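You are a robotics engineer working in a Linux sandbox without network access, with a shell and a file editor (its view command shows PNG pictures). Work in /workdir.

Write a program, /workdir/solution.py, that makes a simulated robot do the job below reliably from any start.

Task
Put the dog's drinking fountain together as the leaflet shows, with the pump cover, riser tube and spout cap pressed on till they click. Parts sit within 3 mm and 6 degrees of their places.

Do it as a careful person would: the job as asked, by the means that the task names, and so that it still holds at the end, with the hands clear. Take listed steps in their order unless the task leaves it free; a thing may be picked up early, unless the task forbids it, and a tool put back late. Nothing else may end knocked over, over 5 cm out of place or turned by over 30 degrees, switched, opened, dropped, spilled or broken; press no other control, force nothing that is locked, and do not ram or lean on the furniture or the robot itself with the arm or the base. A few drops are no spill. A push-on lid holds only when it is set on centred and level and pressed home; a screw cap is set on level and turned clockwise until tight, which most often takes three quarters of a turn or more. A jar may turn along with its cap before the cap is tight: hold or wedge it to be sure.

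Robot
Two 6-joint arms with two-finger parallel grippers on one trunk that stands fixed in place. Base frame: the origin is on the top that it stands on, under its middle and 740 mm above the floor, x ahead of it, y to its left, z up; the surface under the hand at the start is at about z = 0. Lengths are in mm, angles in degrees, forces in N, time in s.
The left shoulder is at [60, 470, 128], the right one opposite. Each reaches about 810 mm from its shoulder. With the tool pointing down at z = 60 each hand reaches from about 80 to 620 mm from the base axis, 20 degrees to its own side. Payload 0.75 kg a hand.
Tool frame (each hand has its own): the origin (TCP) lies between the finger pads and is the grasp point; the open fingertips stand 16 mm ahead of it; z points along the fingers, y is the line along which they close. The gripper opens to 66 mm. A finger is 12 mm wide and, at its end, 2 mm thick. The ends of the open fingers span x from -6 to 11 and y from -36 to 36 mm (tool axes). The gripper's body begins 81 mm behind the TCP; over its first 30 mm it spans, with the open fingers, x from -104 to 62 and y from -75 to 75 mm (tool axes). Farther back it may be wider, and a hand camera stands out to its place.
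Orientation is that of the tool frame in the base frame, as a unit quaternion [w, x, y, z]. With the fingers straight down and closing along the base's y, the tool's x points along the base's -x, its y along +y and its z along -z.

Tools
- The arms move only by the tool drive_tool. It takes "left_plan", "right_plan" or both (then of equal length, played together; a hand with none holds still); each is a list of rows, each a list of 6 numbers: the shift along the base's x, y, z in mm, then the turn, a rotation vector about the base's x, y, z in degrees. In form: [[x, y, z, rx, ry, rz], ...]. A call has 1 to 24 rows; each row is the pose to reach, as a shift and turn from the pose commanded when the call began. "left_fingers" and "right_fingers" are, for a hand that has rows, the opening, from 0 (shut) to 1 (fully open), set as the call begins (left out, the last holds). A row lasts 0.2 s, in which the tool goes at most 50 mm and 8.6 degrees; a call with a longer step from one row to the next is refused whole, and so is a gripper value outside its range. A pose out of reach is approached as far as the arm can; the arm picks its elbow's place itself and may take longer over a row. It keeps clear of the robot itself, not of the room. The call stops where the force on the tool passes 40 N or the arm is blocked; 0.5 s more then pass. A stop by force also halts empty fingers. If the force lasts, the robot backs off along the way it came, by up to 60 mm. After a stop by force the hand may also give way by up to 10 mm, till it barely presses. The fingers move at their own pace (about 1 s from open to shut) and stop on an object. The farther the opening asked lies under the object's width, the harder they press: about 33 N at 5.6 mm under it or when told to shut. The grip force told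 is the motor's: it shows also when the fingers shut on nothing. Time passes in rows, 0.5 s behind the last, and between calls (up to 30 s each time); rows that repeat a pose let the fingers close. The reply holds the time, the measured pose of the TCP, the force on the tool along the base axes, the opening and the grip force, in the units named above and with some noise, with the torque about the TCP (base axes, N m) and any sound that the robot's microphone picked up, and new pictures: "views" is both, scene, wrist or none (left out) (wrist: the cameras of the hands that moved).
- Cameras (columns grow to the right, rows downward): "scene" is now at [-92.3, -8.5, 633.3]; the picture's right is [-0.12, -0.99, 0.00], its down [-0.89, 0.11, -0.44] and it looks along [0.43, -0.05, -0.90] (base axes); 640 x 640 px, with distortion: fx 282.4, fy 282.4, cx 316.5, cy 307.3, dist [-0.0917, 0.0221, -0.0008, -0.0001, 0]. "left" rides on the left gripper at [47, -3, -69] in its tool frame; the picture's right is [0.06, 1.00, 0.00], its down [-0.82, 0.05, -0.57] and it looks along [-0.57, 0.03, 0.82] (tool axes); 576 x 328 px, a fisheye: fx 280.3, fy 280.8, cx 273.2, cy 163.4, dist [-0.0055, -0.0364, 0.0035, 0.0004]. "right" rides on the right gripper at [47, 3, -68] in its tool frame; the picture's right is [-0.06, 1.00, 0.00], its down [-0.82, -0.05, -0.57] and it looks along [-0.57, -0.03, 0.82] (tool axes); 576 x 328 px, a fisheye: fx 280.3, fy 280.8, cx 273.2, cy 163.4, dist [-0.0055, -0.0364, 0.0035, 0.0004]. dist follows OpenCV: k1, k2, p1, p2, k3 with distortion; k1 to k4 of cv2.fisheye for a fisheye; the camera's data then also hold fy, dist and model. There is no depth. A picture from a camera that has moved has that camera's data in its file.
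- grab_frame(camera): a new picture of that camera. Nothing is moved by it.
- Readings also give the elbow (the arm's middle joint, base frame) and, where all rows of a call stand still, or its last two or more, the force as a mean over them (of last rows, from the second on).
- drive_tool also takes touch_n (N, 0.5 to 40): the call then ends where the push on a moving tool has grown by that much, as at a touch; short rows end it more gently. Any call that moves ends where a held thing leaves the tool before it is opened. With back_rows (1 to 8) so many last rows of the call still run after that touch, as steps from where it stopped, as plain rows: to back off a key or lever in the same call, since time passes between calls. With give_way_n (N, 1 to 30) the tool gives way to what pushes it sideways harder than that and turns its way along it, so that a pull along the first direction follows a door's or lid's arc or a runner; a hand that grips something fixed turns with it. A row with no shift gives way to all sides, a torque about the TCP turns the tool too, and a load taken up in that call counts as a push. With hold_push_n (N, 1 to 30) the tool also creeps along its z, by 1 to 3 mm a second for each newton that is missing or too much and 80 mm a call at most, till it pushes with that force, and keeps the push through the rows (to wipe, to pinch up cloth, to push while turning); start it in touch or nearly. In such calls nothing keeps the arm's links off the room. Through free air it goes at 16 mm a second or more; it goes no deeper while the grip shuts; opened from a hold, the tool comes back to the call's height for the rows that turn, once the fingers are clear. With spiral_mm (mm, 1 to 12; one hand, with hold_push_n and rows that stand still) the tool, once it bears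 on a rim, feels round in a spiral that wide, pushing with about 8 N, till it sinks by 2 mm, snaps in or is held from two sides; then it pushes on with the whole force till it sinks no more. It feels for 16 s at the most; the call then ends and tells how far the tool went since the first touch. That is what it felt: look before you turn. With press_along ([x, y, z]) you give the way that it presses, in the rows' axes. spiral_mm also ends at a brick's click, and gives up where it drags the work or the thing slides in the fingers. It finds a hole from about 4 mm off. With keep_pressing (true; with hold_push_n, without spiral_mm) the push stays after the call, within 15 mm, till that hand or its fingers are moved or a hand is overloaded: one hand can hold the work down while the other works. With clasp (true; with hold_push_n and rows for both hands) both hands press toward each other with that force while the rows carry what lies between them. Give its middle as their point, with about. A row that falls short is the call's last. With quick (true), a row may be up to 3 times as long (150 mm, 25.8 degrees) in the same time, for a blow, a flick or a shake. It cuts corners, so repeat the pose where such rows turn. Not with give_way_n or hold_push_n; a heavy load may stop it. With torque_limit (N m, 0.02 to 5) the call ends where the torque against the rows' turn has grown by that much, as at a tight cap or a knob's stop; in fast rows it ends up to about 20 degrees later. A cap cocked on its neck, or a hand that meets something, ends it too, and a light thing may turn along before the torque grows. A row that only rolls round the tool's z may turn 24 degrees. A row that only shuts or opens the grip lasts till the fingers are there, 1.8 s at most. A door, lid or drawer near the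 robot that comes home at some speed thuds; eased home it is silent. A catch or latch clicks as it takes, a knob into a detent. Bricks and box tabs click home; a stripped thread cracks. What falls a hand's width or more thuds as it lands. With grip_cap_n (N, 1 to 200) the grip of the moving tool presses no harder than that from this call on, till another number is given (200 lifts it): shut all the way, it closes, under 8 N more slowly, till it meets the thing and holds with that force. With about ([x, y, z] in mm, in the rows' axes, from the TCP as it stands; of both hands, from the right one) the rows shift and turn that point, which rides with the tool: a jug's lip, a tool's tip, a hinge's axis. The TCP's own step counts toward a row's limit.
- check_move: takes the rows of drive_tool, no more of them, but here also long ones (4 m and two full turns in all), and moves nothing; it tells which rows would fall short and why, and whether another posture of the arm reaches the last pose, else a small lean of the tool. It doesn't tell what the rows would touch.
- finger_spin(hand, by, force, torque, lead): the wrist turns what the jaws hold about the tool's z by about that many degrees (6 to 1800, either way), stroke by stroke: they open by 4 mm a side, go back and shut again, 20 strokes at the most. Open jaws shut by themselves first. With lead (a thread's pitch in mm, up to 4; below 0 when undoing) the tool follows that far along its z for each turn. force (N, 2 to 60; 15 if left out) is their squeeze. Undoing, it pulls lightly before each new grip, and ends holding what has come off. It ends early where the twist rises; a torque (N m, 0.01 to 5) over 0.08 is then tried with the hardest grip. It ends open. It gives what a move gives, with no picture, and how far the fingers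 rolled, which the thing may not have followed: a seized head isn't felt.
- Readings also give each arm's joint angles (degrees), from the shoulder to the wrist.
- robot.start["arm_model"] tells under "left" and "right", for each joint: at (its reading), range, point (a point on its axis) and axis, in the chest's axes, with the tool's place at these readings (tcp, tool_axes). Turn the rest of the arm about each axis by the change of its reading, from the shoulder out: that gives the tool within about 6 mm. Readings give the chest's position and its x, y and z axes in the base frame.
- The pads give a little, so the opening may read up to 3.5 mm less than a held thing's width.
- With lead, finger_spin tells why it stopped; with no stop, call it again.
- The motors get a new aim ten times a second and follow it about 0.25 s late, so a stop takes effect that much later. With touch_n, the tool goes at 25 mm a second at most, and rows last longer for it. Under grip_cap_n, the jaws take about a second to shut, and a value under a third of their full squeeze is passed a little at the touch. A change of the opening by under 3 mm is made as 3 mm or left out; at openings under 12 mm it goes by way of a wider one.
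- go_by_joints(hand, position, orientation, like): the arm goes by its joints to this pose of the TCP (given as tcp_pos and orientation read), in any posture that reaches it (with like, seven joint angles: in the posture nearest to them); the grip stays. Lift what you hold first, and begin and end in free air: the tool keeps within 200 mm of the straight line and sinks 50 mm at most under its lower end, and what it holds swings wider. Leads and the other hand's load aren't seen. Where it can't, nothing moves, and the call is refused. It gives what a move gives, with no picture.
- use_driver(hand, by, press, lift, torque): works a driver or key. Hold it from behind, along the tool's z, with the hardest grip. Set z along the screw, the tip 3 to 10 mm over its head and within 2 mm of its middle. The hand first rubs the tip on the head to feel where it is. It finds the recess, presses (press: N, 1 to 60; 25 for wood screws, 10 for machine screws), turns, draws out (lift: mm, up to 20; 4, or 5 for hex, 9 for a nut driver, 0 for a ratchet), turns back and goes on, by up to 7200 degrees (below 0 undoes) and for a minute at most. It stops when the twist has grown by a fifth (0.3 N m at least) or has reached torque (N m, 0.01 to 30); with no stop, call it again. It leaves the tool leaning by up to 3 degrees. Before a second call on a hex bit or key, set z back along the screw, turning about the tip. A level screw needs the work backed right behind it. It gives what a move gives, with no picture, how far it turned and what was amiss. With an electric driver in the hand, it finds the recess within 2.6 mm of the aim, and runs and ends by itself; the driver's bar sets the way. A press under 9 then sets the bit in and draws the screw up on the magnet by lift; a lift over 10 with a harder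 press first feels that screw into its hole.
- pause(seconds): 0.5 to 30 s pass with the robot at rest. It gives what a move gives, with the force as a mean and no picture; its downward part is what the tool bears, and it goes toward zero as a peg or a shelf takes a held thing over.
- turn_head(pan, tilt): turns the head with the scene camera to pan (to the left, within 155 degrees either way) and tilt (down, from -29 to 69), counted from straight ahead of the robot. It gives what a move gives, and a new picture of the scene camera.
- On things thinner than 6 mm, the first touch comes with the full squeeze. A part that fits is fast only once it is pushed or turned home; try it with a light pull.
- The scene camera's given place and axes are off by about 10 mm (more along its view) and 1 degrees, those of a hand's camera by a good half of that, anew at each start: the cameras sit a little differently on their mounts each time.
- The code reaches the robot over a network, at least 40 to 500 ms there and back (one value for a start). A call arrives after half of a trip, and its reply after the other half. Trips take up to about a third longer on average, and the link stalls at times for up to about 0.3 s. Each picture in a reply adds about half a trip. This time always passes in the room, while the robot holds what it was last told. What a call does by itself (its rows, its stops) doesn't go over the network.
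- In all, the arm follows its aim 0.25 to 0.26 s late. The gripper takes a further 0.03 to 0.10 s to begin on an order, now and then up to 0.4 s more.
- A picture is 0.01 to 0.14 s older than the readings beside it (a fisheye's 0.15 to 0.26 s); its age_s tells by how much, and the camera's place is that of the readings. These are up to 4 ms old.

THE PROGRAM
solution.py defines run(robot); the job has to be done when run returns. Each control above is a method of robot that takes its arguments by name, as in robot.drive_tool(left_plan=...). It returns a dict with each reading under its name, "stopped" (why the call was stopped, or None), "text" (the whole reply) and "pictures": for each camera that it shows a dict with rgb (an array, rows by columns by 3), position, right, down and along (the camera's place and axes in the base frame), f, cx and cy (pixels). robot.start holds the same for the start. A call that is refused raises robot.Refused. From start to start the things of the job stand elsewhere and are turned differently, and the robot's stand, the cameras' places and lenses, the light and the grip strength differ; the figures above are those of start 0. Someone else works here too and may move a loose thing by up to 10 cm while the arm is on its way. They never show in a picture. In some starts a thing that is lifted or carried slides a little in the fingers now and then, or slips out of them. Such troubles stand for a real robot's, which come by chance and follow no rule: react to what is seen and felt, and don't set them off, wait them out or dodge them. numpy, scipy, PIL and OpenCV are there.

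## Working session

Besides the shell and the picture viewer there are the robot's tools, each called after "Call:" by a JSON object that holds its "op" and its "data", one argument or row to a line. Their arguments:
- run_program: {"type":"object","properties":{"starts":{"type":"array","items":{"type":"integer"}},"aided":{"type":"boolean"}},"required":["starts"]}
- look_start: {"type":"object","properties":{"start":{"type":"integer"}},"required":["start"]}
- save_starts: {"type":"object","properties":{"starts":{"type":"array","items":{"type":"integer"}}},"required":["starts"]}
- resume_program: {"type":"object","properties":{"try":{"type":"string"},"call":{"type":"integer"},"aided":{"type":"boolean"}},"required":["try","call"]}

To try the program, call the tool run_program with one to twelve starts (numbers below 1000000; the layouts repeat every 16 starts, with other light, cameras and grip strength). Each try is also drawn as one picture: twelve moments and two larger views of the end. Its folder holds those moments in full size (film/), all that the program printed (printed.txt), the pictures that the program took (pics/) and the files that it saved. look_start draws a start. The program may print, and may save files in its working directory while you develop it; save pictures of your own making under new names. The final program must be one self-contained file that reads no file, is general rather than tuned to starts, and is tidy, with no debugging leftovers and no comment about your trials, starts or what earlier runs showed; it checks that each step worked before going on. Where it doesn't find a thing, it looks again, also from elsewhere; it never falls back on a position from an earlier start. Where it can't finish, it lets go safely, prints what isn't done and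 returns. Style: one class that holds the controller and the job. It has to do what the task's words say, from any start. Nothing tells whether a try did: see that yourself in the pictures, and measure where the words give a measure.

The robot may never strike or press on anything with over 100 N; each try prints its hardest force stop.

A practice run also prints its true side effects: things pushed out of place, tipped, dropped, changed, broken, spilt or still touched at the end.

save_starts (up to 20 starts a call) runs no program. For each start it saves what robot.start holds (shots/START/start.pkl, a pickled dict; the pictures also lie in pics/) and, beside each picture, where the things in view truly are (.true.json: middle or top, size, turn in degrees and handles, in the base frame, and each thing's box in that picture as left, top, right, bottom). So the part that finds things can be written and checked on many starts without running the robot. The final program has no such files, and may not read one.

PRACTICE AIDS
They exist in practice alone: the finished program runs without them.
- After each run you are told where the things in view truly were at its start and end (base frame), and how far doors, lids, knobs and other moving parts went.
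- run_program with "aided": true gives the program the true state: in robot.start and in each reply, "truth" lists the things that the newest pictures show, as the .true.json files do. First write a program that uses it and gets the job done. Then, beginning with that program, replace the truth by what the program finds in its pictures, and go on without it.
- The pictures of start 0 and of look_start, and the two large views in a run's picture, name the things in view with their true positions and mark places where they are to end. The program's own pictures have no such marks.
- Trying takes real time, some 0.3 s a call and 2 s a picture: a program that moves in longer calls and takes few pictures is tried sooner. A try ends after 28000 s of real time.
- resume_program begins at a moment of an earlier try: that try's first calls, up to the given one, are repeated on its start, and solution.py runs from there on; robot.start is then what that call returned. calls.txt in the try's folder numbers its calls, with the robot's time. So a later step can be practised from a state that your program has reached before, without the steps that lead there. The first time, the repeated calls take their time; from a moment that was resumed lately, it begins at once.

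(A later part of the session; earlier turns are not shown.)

View /tmp/s5014.png

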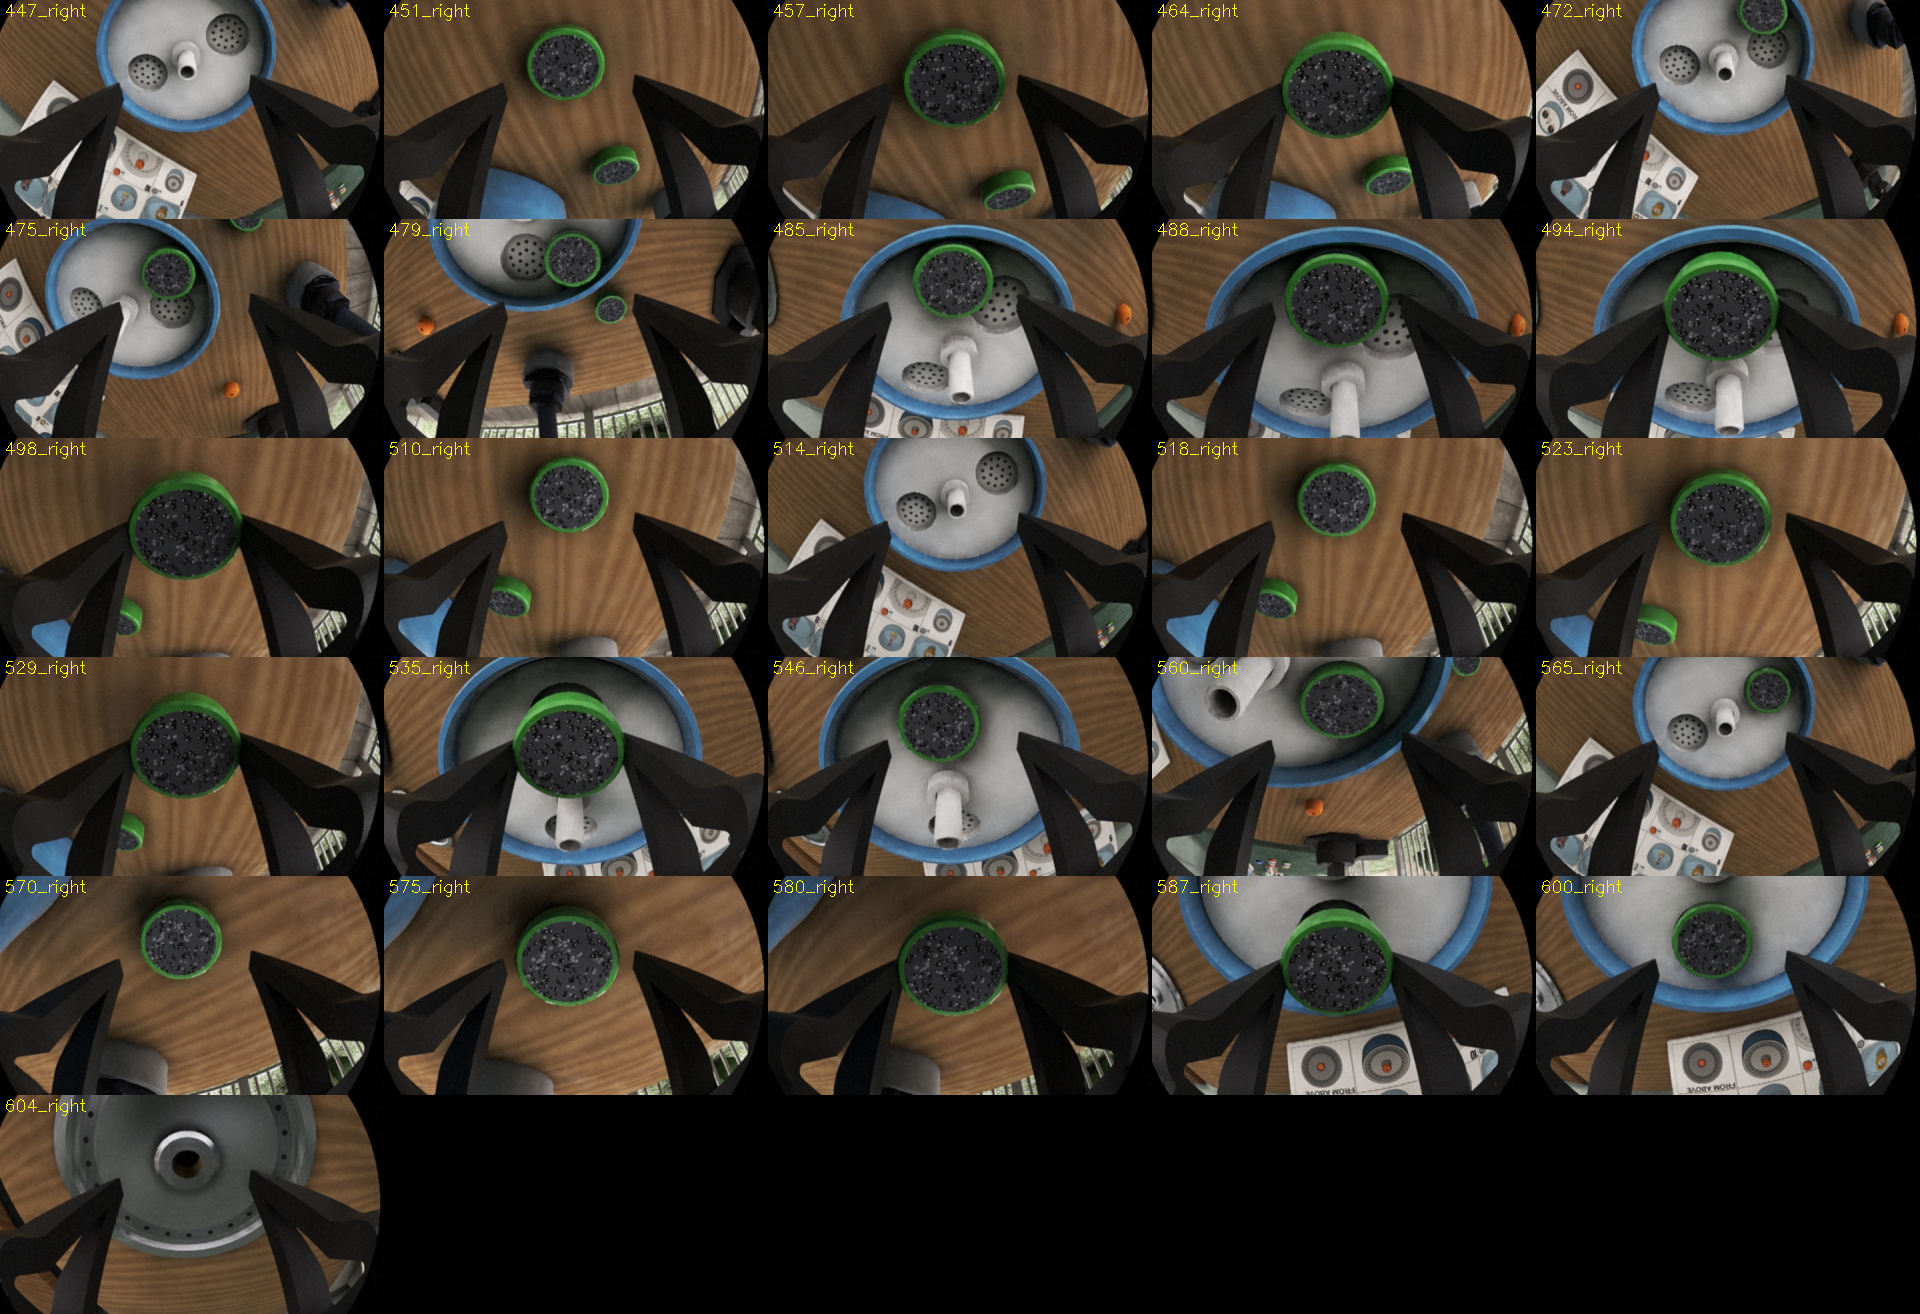

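View /tmp/s5013.png

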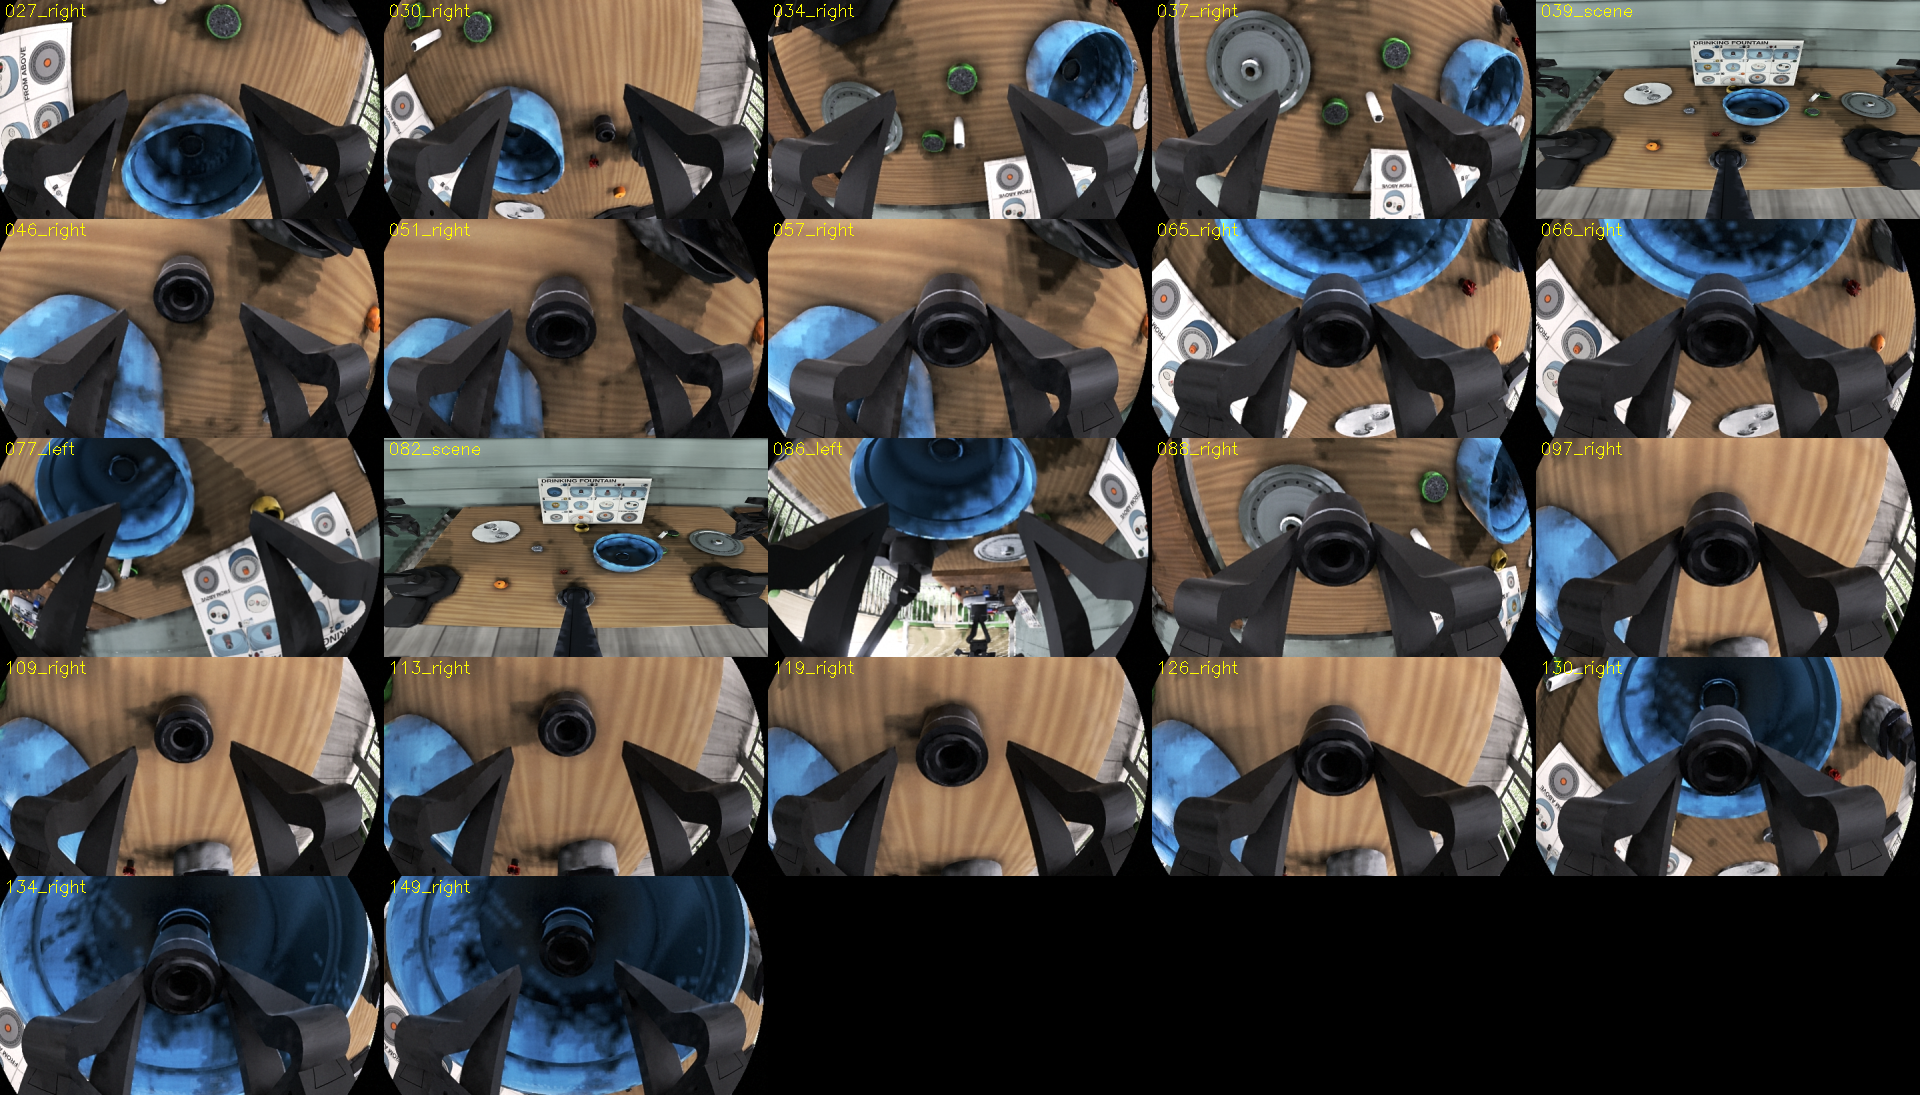

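Call:
{"op": "run_program", "data": {
  "starts": [6000,6009,6010,6014,7008,7017,7018,7022,8002,8005,8006,8015],
  "aided": false
}}

```text
start 6000: the program ran to its end; ended at 760 s after 559 calls; force stops 0; side effects: none; picture: runs/037_start6000/film.png
truly, at the start (base frame, mm): fountain basin middle [284.0, -31.0, 52.0], turned -93.0 degrees; fountain pump middle [84.0, -21.0, 22.0], turned -89.0 degrees; pump impeller middle [110.0, 133.0, 16.0], turned 151.0 degrees; foam sleeve middle [449.0, 109.0, 15.0], turned 18.0 degrees; filter tray middle [491.0, 326.0, 12.0], turned 102.0 degrees; carbon filter middle [48.0, -130.0, 9.0], turned 98.0 degrees; carbon filter middle [450.0, -84.0, 9.0], turned -35.0 degrees; steel lid middle [286.0, -429.0, 10.0], turned 83.0 degrees; pump cover middle [358.0, -187.0, 16.0], turned -98.0 degrees; riser tube middle [421.0, -206.0, 37.0], turned -68.0 degrees; spout cap middle [111.0, 199.0, 13.0], turned 158.0 degrees; leaflet middle [606.0, -49.0, 133.0], turned -89.0 degrees
truly, at the end (base frame, mm): fountain basin middle [284.0, -31.0, 52.0], turned -93.0 degrees; steel lid middle [284.0, -30.0, 110.0], turned 138.0 degrees; spout cap middle [284.0, -30.0, 140.0], turned 173.0 degrees
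Trouble with the pump cover: the pump cover is not where it was.
The fountain is put together.

start 6009: the program ran to its end; ended at 805 s after 594 calls; force stops 0; side effects: none; picture: runs/037_start6009/film.png
truly, at the start (base frame, mm): fountain basin middle [260.0, -126.0, 52.0], turned -91.0 degrees; fountain pump middle [130.0, 87.0, 22.0], turned 107.0 degrees; pump impeller middle [269.0, 28.0, 16.0], turned -54.0 degrees; foam sleeve middle [422.0, 0.0, 15.0], turned 104.0 degrees; filter tray middle [368.0, 173.0, 12.0], turned 1.0 degrees; carbon filter middle [186.0, -306.0, 9.0], turned 110.0 degrees; carbon filter middle [417.0, -156.0, 9.0], turned 11.0 degrees; steel lid middle [412.0, -468.0, 10.0], turned 162.0 degrees; pump cover middle [55.0, 172.0, 16.0], turned -111.0 degrees; riser tube middle [262.0, -265.0, 37.0], turned -67.0 degrees; spout cap middle [206.0, 204.0, 13.0], turned -149.0 degrees; leaflet middle [602.0, -85.0, 133.0], turned -89.0 degrees
truly, at the end (base frame, mm): fountain basin middle [260.0, -126.0, 52.0], turned -91.0 degrees; steel lid middle [260.0, -126.0, 110.0], turned -96.0 degrees; riser tube middle [260.0, -126.0, 102.0], turned -94.0 degrees; spout cap middle [260.0, -126.0, 140.0], turned 166.0 degrees
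The fountain is put together.

start 6010: the program ran to its end; ended at 887 s after 573 calls; force stops 0; side effects: none; picture: runs/037_start6010/film.png
truly, at the start (base frame, mm): fountain basin middle [290.0, -33.0, 52.0], turned 77.0 degrees; fountain pump middle [289.0, 164.0, 22.0], turned -4.0 degrees; pump impeller middle [470.0, -52.0, 16.0], turned 138.0 degrees; foam sleeve middle [472.0, 30.0, 15.0], turned -77.0 degrees; filter tray middle [476.0, 348.0, 12.0], turned -86.0 degrees; carbon filter middle [473.0, -144.0, 9.0], turned 165.0 degrees; carbon filter middle [335.0, -207.0, 9.0], turned -91.0 degrees; steel lid middle [290.0, -403.0, 10.0], turned 51.0 degrees; pump cover middle [142.0, 226.0, 16.0], turned 139.0 degrees; riser tube middle [434.0, -207.0, 37.0], turned -73.0 degrees; spout cap middle [406.0, 205.0, 13.0], turned 71.0 degrees; leaflet middle [655.0, -55.0, 133.0], turned -90.0 degrees
truly, at the end (base frame, mm): fountain basin middle [290.0, -33.0, 52.0], turned 77.0 degrees; steel lid middle [291.0, -34.0, 110.0], turned 97.0 degrees; spout cap middle [290.0, -34.0, 140.0], turned 47.0 degrees
Trouble with the pump: the pump is not where it was.
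Trouble with the pump: the pump is not where it was.
The fountain is put together.

start 6014: the program ran to its end; ended at 853 s after 588 calls; force stops 0; side effects: none; picture: runs/037_start6014/film.png
truly, at the start (base frame, mm): fountain basin middle [323.0, -94.0, 52.0], turned 177.0 degrees; fountain pump middle [207.0, 71.0, 22.0], turned -108.0 degrees; pump impeller middle [149.0, -93.0, 16.0], turned -136.0 degrees; foam sleeve middle [135.0, 5.0, 15.0], turned -93.0 degrees; filter tray middle [304.0, 252.0, 12.0], turned 91.0 degrees; carbon filter middle [231.0, -265.0, 9.0], turned -53.0 degrees; carbon filter middle [80.0, -126.0, 9.0], turned -13.0 degrees; steel lid middle [310.0, -458.0, 10.0], turned -94.0 degrees; pump cover middle [14.0, 100.0, 16.0], turned 145.0 degrees; riser tube middle [310.0, -240.0, 37.0], turned -103.0 degrees; spout cap middle [62.0, 236.0, 13.0], turned 70.0 degrees; leaflet middle [557.0, -83.0, 133.0], turned -90.0 degrees
truly, at the end (base frame, mm): fountain basin middle [323.0, -94.0, 52.0], turned 177.0 degrees; steel lid middle [323.0, -94.0, 110.0], turned -44.0 degrees; riser tube middle [323.0, -93.0, 102.0], turned -130.0 degrees; spout cap middle [323.0, -93.0, 140.0], turned 3.0 degrees
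Trouble with the foam sleeve: the foam sleeve is not where it was.
The fountain is put together.

start 7008: the program ran to its end; ended at 718 s after 555 calls; force stops 0; side effects: none; picture: runs/037_start7008/film.png
truly, at the start (base frame, mm): fountain basin middle [284.0, -31.0, 52.0], turned -93.0 degrees; fountain pump middle [84.0, -21.0, 22.0], turned -89.0 degrees; pump impeller middle [110.0, 133.0, 16.0], turned 151.0 degrees; foam sleeve middle [449.0, 109.0, 15.0], turned 18.0 degrees; filter tray middle [491.0, 326.0, 12.0], turned 102.0 degrees; carbon filter middle [48.0, -130.0, 9.0], turned 98.0 degrees; carbon filter middle [450.0, -84.0, 9.0], turned -35.0 degrees; steel lid middle [286.0, -429.0, 10.0], turned 83.0 degrees; pump cover middle [358.0, -187.0, 16.0], turned -98.0 degrees; riser tube middle [421.0, -206.0, 37.0], turned -68.0 degrees; spout cap middle [111.0, 199.0, 13.0], turned 158.0 degrees; leaflet middle [606.0, -49.0, 133.0], turned -89.0 degrees
truly, at the end (base frame, mm): fountain basin middle [284.0, -31.0, 52.0], turned -93.0 degrees; steel lid middle [284.0, -30.0, 110.0], turned 139.0 degrees; spout cap middle [284.0, -30.0, 140.0], turned 173.0 degrees
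The fountain is put together.

start 7017: the program ran to its end; ended at 959 s after 639 calls; force stops 0; side effects: none; picture: runs/037_start7017/film.png
truly, at the start (base frame, mm): fountain basin middle [260.0, -126.0, 52.0], turned -91.0 degrees; fountain pump middle [130.0, 87.0, 22.0], turned 107.0 degrees; pump impeller middle [269.0, 28.0, 16.0], turned -54.0 degrees; foam sleeve middle [422.0, 0.0, 15.0], turned 104.0 degrees; filter tray middle [368.0, 173.0, 12.0], turned 1.0 degrees; carbon filter middle [186.0, -306.0, 9.0], turned 110.0 degrees; carbon filter middle [417.0, -156.0, 9.0], turned 11.0 degrees; steel lid middle [412.0, -468.0, 10.0], turned 162.0 degrees; pump cover middle [55.0, 172.0, 16.0], turned -111.0 degrees; riser tube middle [262.0, -265.0, 37.0], turned -67.0 degrees; spout cap middle [206.0, 204.0, 13.0], turned -149.0 degrees; leaflet middle [602.0, -85.0, 133.0], turned -89.0 degrees
truly, at the end (base frame, mm): fountain basin middle [260.0, -126.0, 52.0], turned -91.0 degrees; steel lid middle [260.0, -127.0, 110.0], turned -113.0 degrees; riser tube middle [259.0, -127.0, 102.0], turned -96.0 degrees; spout cap middle [259.0, -127.0, 140.0], turned 165.0 degrees
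Trouble with the carbon filter: the carbon filter has slid in the fingers.
The fountain is put together.

start 7018: the program ran to its end; ended at 1011 s after 689 calls; force stops 0; side effects: none; picture: runs/037_start7018/film.png
truly, at the start (base frame, mm): fountain basin middle [290.0, -33.0, 52.0], turned 77.0 degrees; fountain pump middle [289.0, 164.0, 22.0], turned -4.0 degrees; pump impeller middle [470.0, -52.0, 16.0], turned 138.0 degrees; foam sleeve middle [472.0, 30.0, 15.0], turned -77.0 degrees; filter tray middle [476.0, 348.0, 12.0], turned -86.0 degrees; carbon filter middle [473.0, -144.0, 9.0], turned 165.0 degrees; carbon filter middle [335.0, -207.0, 9.0], turned -91.0 degrees; steel lid middle [290.0, -403.0, 10.0], turned 51.0 degrees; pump cover middle [142.0, 226.0, 16.0], turned 139.0 degrees; riser tube middle [434.0, -207.0, 37.0], turned -73.0 degrees; spout cap middle [406.0, 205.0, 13.0], turned 71.0 degrees; leaflet middle [655.0, -55.0, 133.0], turned -90.0 degrees
truly, at the end (base frame, mm): fountain basin middle [290.0, -33.0, 52.0], turned 77.0 degrees; steel lid middle [290.0, -33.0, 110.0], turned 97.0 degrees; spout cap middle [290.0, -33.0, 140.0], turned 41.0 degrees
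Trouble with the pump: the pump slipped out of the fingers.
Trouble with the pump: the pump slipped out of the fingers.
Trouble with the pump: the pump slipped out of the fingers.
The fountain is put together.

start 7022: the program ran to its end; ended at 811 s after 558 calls; force stops 0; side effects: none; picture: runs/037_start7022/film.png
truly, at the start (base frame, mm): fountain basin middle [323.0, -94.0, 52.0], turned 177.0 degrees; fountain pump middle [207.0, 71.0, 22.0], turned -108.0 degrees; pump impeller middle [149.0, -93.0, 16.0], turned -136.0 degrees; foam sleeve middle [135.0, 5.0, 15.0], turned -93.0 degrees; filter tray middle [304.0, 252.0, 12.0], turned 91.0 degrees; carbon filter middle [231.0, -265.0, 9.0], turned -53.0 degrees; carbon filter middle [80.0, -126.0, 9.0], turned -13.0 degrees; steel lid middle [310.0, -458.0, 10.0], turned -94.0 degrees; pump cover middle [14.0, 100.0, 16.0], turned 145.0 degrees; riser tube middle [310.0, -240.0, 37.0], turned -103.0 degrees; spout cap middle [62.0, 236.0, 13.0], turned 70.0 degrees; leaflet middle [557.0, -83.0, 133.0], turned -90.0 degrees
truly, at the end (base frame, mm): fountain basin middle [323.0, -94.0, 52.0], turned 177.0 degrees; steel lid middle [323.0, -93.0, 110.0], turned -39.0 degrees; riser tube middle [323.0, -94.0, 102.0], turned -136.0 degrees; spout cap middle [323.0, -94.0, 140.0], turned 52.0 degrees
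Trouble with the pump cover: the pump cover is not where it was.
The fountain is put together.

start 8002: the program ran to its end; ended at 958 s after 636 calls; force stops 0; side effects: none; picture: runs/037_start8002/film.png
truly, at the start (base frame, mm): fountain basin middle [363.0, -105.0, 52.0], turned -93.0 degrees; fountain pump middle [149.0, -12.0, 22.0], turned 74.0 degrees; pump impeller middle [632.0, 94.0, 16.0], turned 170.0 degrees; foam sleeve middle [314.0, 61.0, 15.0], turned 19.0 degrees; filter tray middle [391.0, 248.0, 12.0], turned -90.0 degrees; carbon filter middle [356.0, -267.0, 9.0], turned 23.0 degrees; carbon filter middle [114.0, -194.0, 9.0], turned -95.0 degrees; steel lid middle [292.0, -467.0, 10.0], turned -121.0 degrees; pump cover middle [249.0, 264.0, 16.0], turned 151.0 degrees; riser tube middle [445.0, -267.0, 37.0], turned -103.0 degrees; spout cap middle [135.0, 122.0, 13.0], turned -64.0 degrees; leaflet middle [599.0, -182.0, 133.0], turned -86.0 degrees
truly, at the end (base frame, mm): fountain basin middle [363.0, -105.0, 52.0], turned -93.0 degrees; filter tray middle [363.0, -105.0, 87.0], turned -115.0 degrees; carbon filter middle [386.0, -55.0, 87.0], turned -109.0 degrees; steel lid middle [363.0, -105.0, 110.0], turned -71.0 degrees; riser tube middle [363.0, -105.0, 102.0], turned -80.0 degrees; spout cap middle [363.0, -105.0, 140.0], turned -99.0 degrees
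Trouble with the pump: the pump has slid in the fingers.
The fountain is put together.

start 8005: the program ran to its end; ended at 875 s after 531 calls; force stops 0; side effects: none; picture: runs/037_start8005/film.png
truly, at the start (base frame, mm): fountain basin middle [286.0, -91.0, 52.0], turned -88.0 degrees; fountain pump middle [103.0, -64.0, 22.0], turned -104.0 degrees; pump impeller middle [133.0, 36.0, 16.0], turned 72.0 degrees; foam sleeve middle [457.0, -26.0, 15.0], turned -98.0 degrees; filter tray middle [438.0, 323.0, 12.0], turned -141.0 degrees; carbon filter middle [411.0, -387.0, 9.0], turned -26.0 degrees; carbon filter middle [277.0, -304.0, 9.0], turned -29.0 degrees; steel lid middle [340.0, -549.0, 10.0], turned 1.0 degrees; pump cover middle [287.0, 135.0, 16.0], turned -162.0 degrees; riser tube middle [371.0, -325.0, 37.0], turned -98.0 degrees; spout cap middle [66.0, 226.0, 13.0], turned -73.0 degrees; leaflet middle [605.0, -73.0, 133.0], turned -90.0 degrees
truly, at the end (base frame, mm): fountain basin middle [286.0, -90.0, 52.0], turned -88.0 degrees; steel lid middle [287.0, -90.0, 110.0], turned 31.0 degrees; riser tube middle [286.0, -90.0, 102.0], turned -62.0 degrees; spout cap middle [286.0, -90.0, 140.0], turned -90.0 degrees
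The fountain is put together.

start 8006: the program ran to its end; ended at 890 s after 660 calls; force stops 0; side effects: none; picture: runs/037_start8006/film.png
truly, at the start (base frame, mm): fountain basin middle [279.0, -89.0, 52.0], turned -89.0 degrees; fountain pump middle [222.0, -258.0, 22.0], turned -111.0 degrees; pump impeller middle [435.0, 21.0, 16.0], turned -97.0 degrees; foam sleeve middle [348.0, 68.0, 15.0], turned 95.0 degrees; filter tray middle [343.0, 228.0, 12.0], turned 176.0 degrees; carbon filter middle [101.0, -145.0, 9.0], turned 117.0 degrees; carbon filter middle [115.0, -272.0, 9.0], turned -114.0 degrees; steel lid middle [320.0, -520.0, 10.0], turned -56.0 degrees; pump cover middle [256.0, 79.0, 16.0], turned -107.0 degrees; riser tube middle [432.0, -225.0, 37.0], turned -71.0 degrees; spout cap middle [187.0, 213.0, 13.0], turned -51.0 degrees; leaflet middle [609.0, -47.0, 133.0], turned -91.0 degrees
truly, at the end (base frame, mm): fountain basin middle [279.0, -89.0, 52.0], turned -89.0 degrees; steel lid middle [278.0, -89.0, 110.0], turned 69.0 degrees; spout cap middle [279.0, -88.0, 140.0], turned -92.0 degrees
Trouble with the pump cover: the pump cover is not where it was.
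The fountain is put together.

start 8015: the program ran to its end; ended at 665 s after 491 calls; force stops 0; side effects: none; picture: runs/037_start8015/film.png
truly, at the start (base frame, mm): fountain basin middle [285.0, -90.0, 52.0], turned -90.0 degrees; fountain pump middle [251.0, 97.0, 22.0], turned 116.0 degrees; pump impeller middle [144.0, 213.0, 16.0], turned 12.0 degrees; foam sleeve middle [414.0, 127.0, 15.0], turned -54.0 degrees; filter tray middle [497.0, 307.0, 12.0], turned -160.0 degrees; carbon filter middle [109.0, -80.0, 9.0], turned -179.0 degrees; carbon filter middle [221.0, -267.0, 9.0], turned 72.0 degrees; steel lid middle [359.0, -491.0, 10.0], turned -157.0 degrees; pump cover middle [435.0, -94.0, 16.0], turned 145.0 degrees; riser tube middle [358.0, -229.0, 37.0], turned -79.0 degrees; spout cap middle [137.0, 91.0, 13.0], turned -34.0 degrees; leaflet middle [589.0, -102.0, 133.0], turned -94.0 degrees
truly, at the end (base frame, mm): fountain basin middle [285.0, -90.0, 52.0], turned -90.0 degrees; filter tray middle [285.0, -90.0, 87.0], turned 150.0 degrees; carbon filter middle [333.0, -118.0, 87.0], turned 163.0 degrees; steel lid middle [285.0, -90.0, 110.0], turned -152.0 degrees; riser tube middle [285.0, -90.0, 102.0], turned -127.0 degrees; spout cap middle [285.0, -90.0, 140.0], turned -55.0 degrees
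The fountain is put together.
```

```bash
cd /workdir; python3 dev/sheet.py /tmp/s37a.png 037_start6000:284:-31 037_start6009:260:-126 037_start6010:290:-33 037_start6014:323:-94 037_start7008:284:-31 037_start7017:260:-126; python3 dev/sheet.py /tmp/s37b.png 037_start7018:290:-33 037_start7022:323:-94 037_start8002:363:-105 037_start8005:286:-90 037_start8006:279:-89 037_start8015:285:-90; md5sum solution.py dev/final_B.py runs/03[67]_*/solution.py | awk '{print $1}' | sort | uniq -c; grep -H Trouble runs/03[67]_*/printed.txt | sed 's#runs/##; s#/printed.txt##'
```

```text
     26 0b053a2bf478fadbb2691431b30995f7
036_start5010:Trouble with the steel lid: the steel lid is not where it was.
036_start5013:Trouble with the pump: the basin is not where it was.
036_start5014:Trouble with the carbon filter: the carbon filter slipped out of the fingers.
036_start5016:Trouble with the impeller: the impeller is not where it was.
036_start5020:Trouble with the pump cover: the pump cover is not where it was.
036_start5021:Trouble with the pump: the pump is not where it was.
037_start6000:Trouble with the pump cover: the pump cover is not where it was.
037_start6010:Trouble with the pump: the pump is not where it was.
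037_start6010:Trouble with the pump: the pump is not where it was.
037_start6014:Trouble with the foam sleeve: the foam sleeve is not where it was.
037_start7017:Trouble with the carbon filter: the carbon filter has slid in the fingers.
037_start7018:Trouble with the pump: the pump slipped out of the fingers.
037_start7018:Trouble with the pump: the pump slipped out of the fingers.
037_start7018:Trouble with the pump: the pump slipped out of the fingers.
037_start7022:Trouble with the pump cover: the pump cover is not where it was.
037_start8002:Trouble with the pump: the pump has slid in the fingers.
037_start8006:Trouble with the pump cover: the pump cover is not where it was.
```

View /tmp/s37a.png

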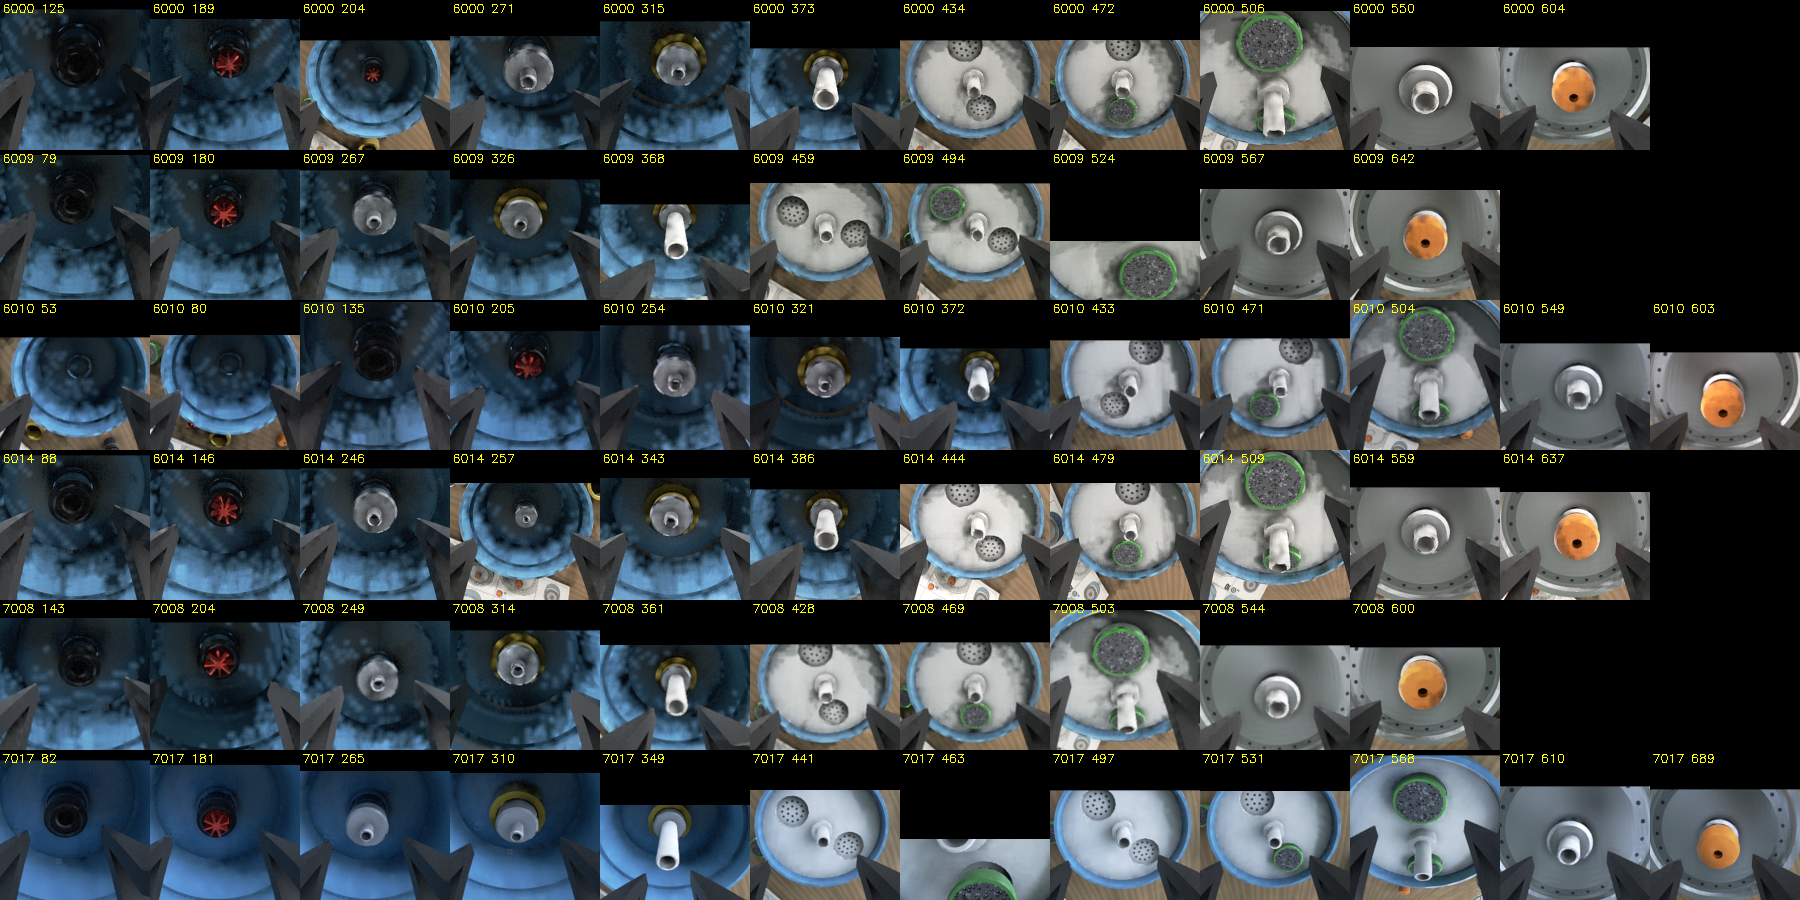

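View /tmp/s37b.png

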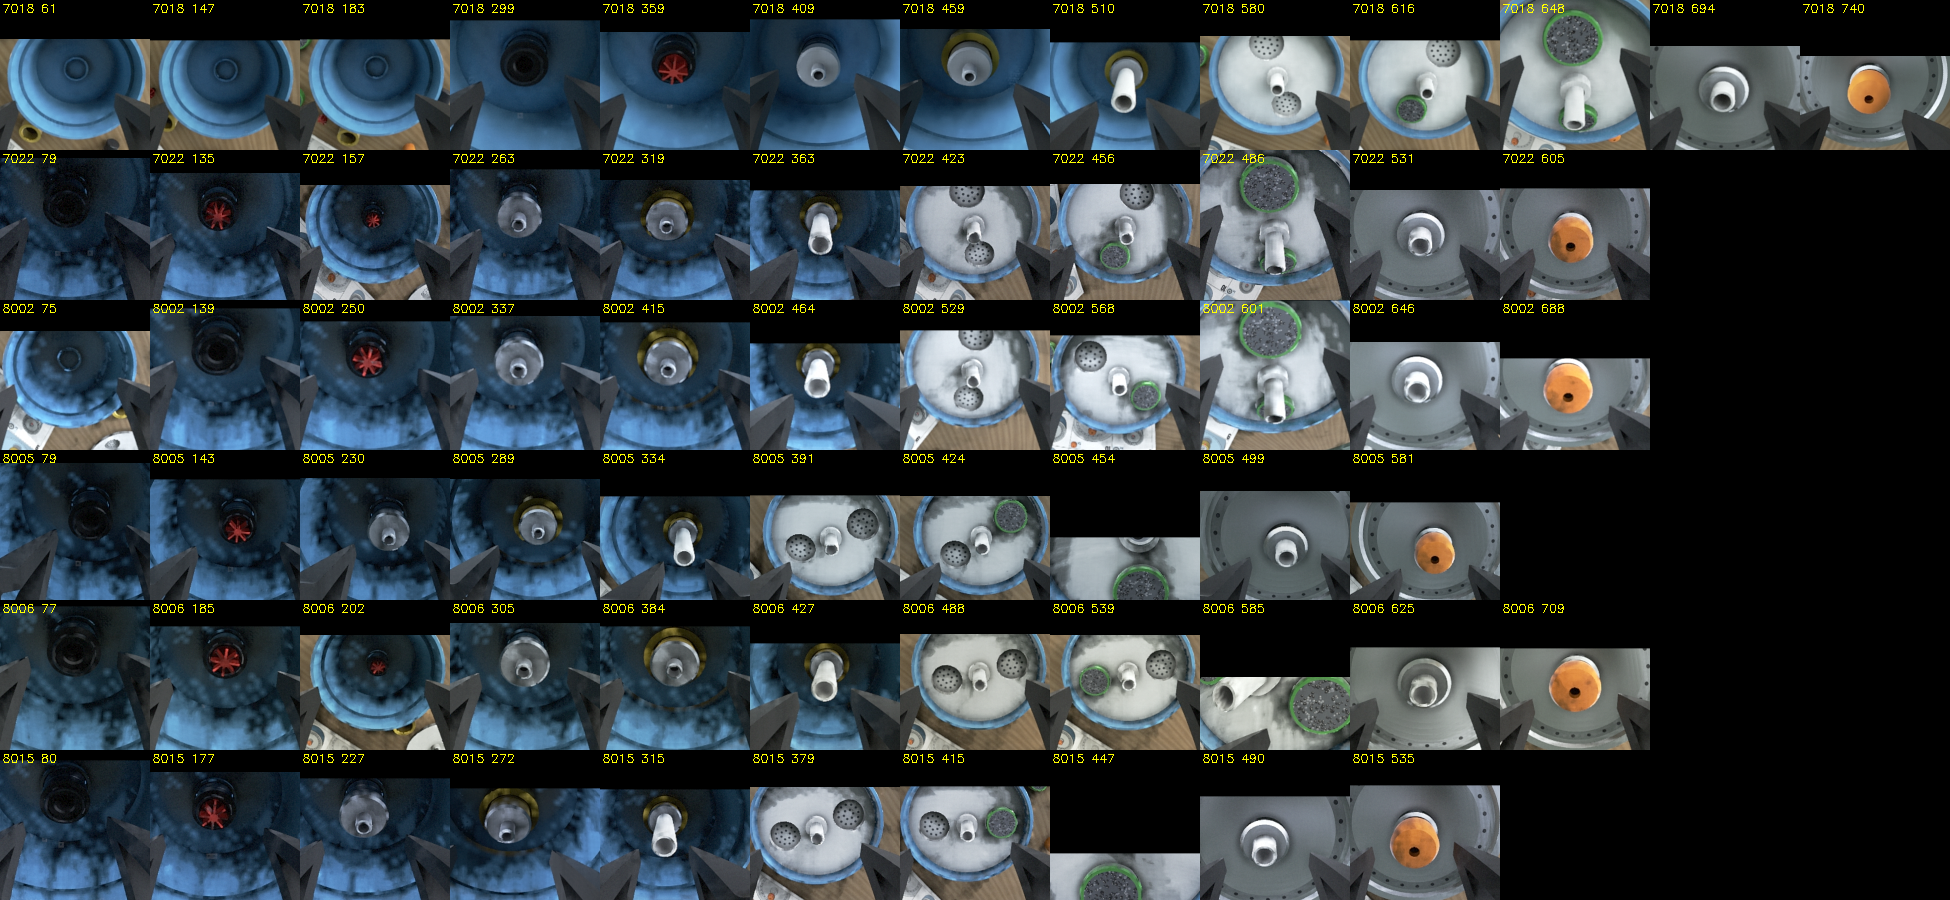

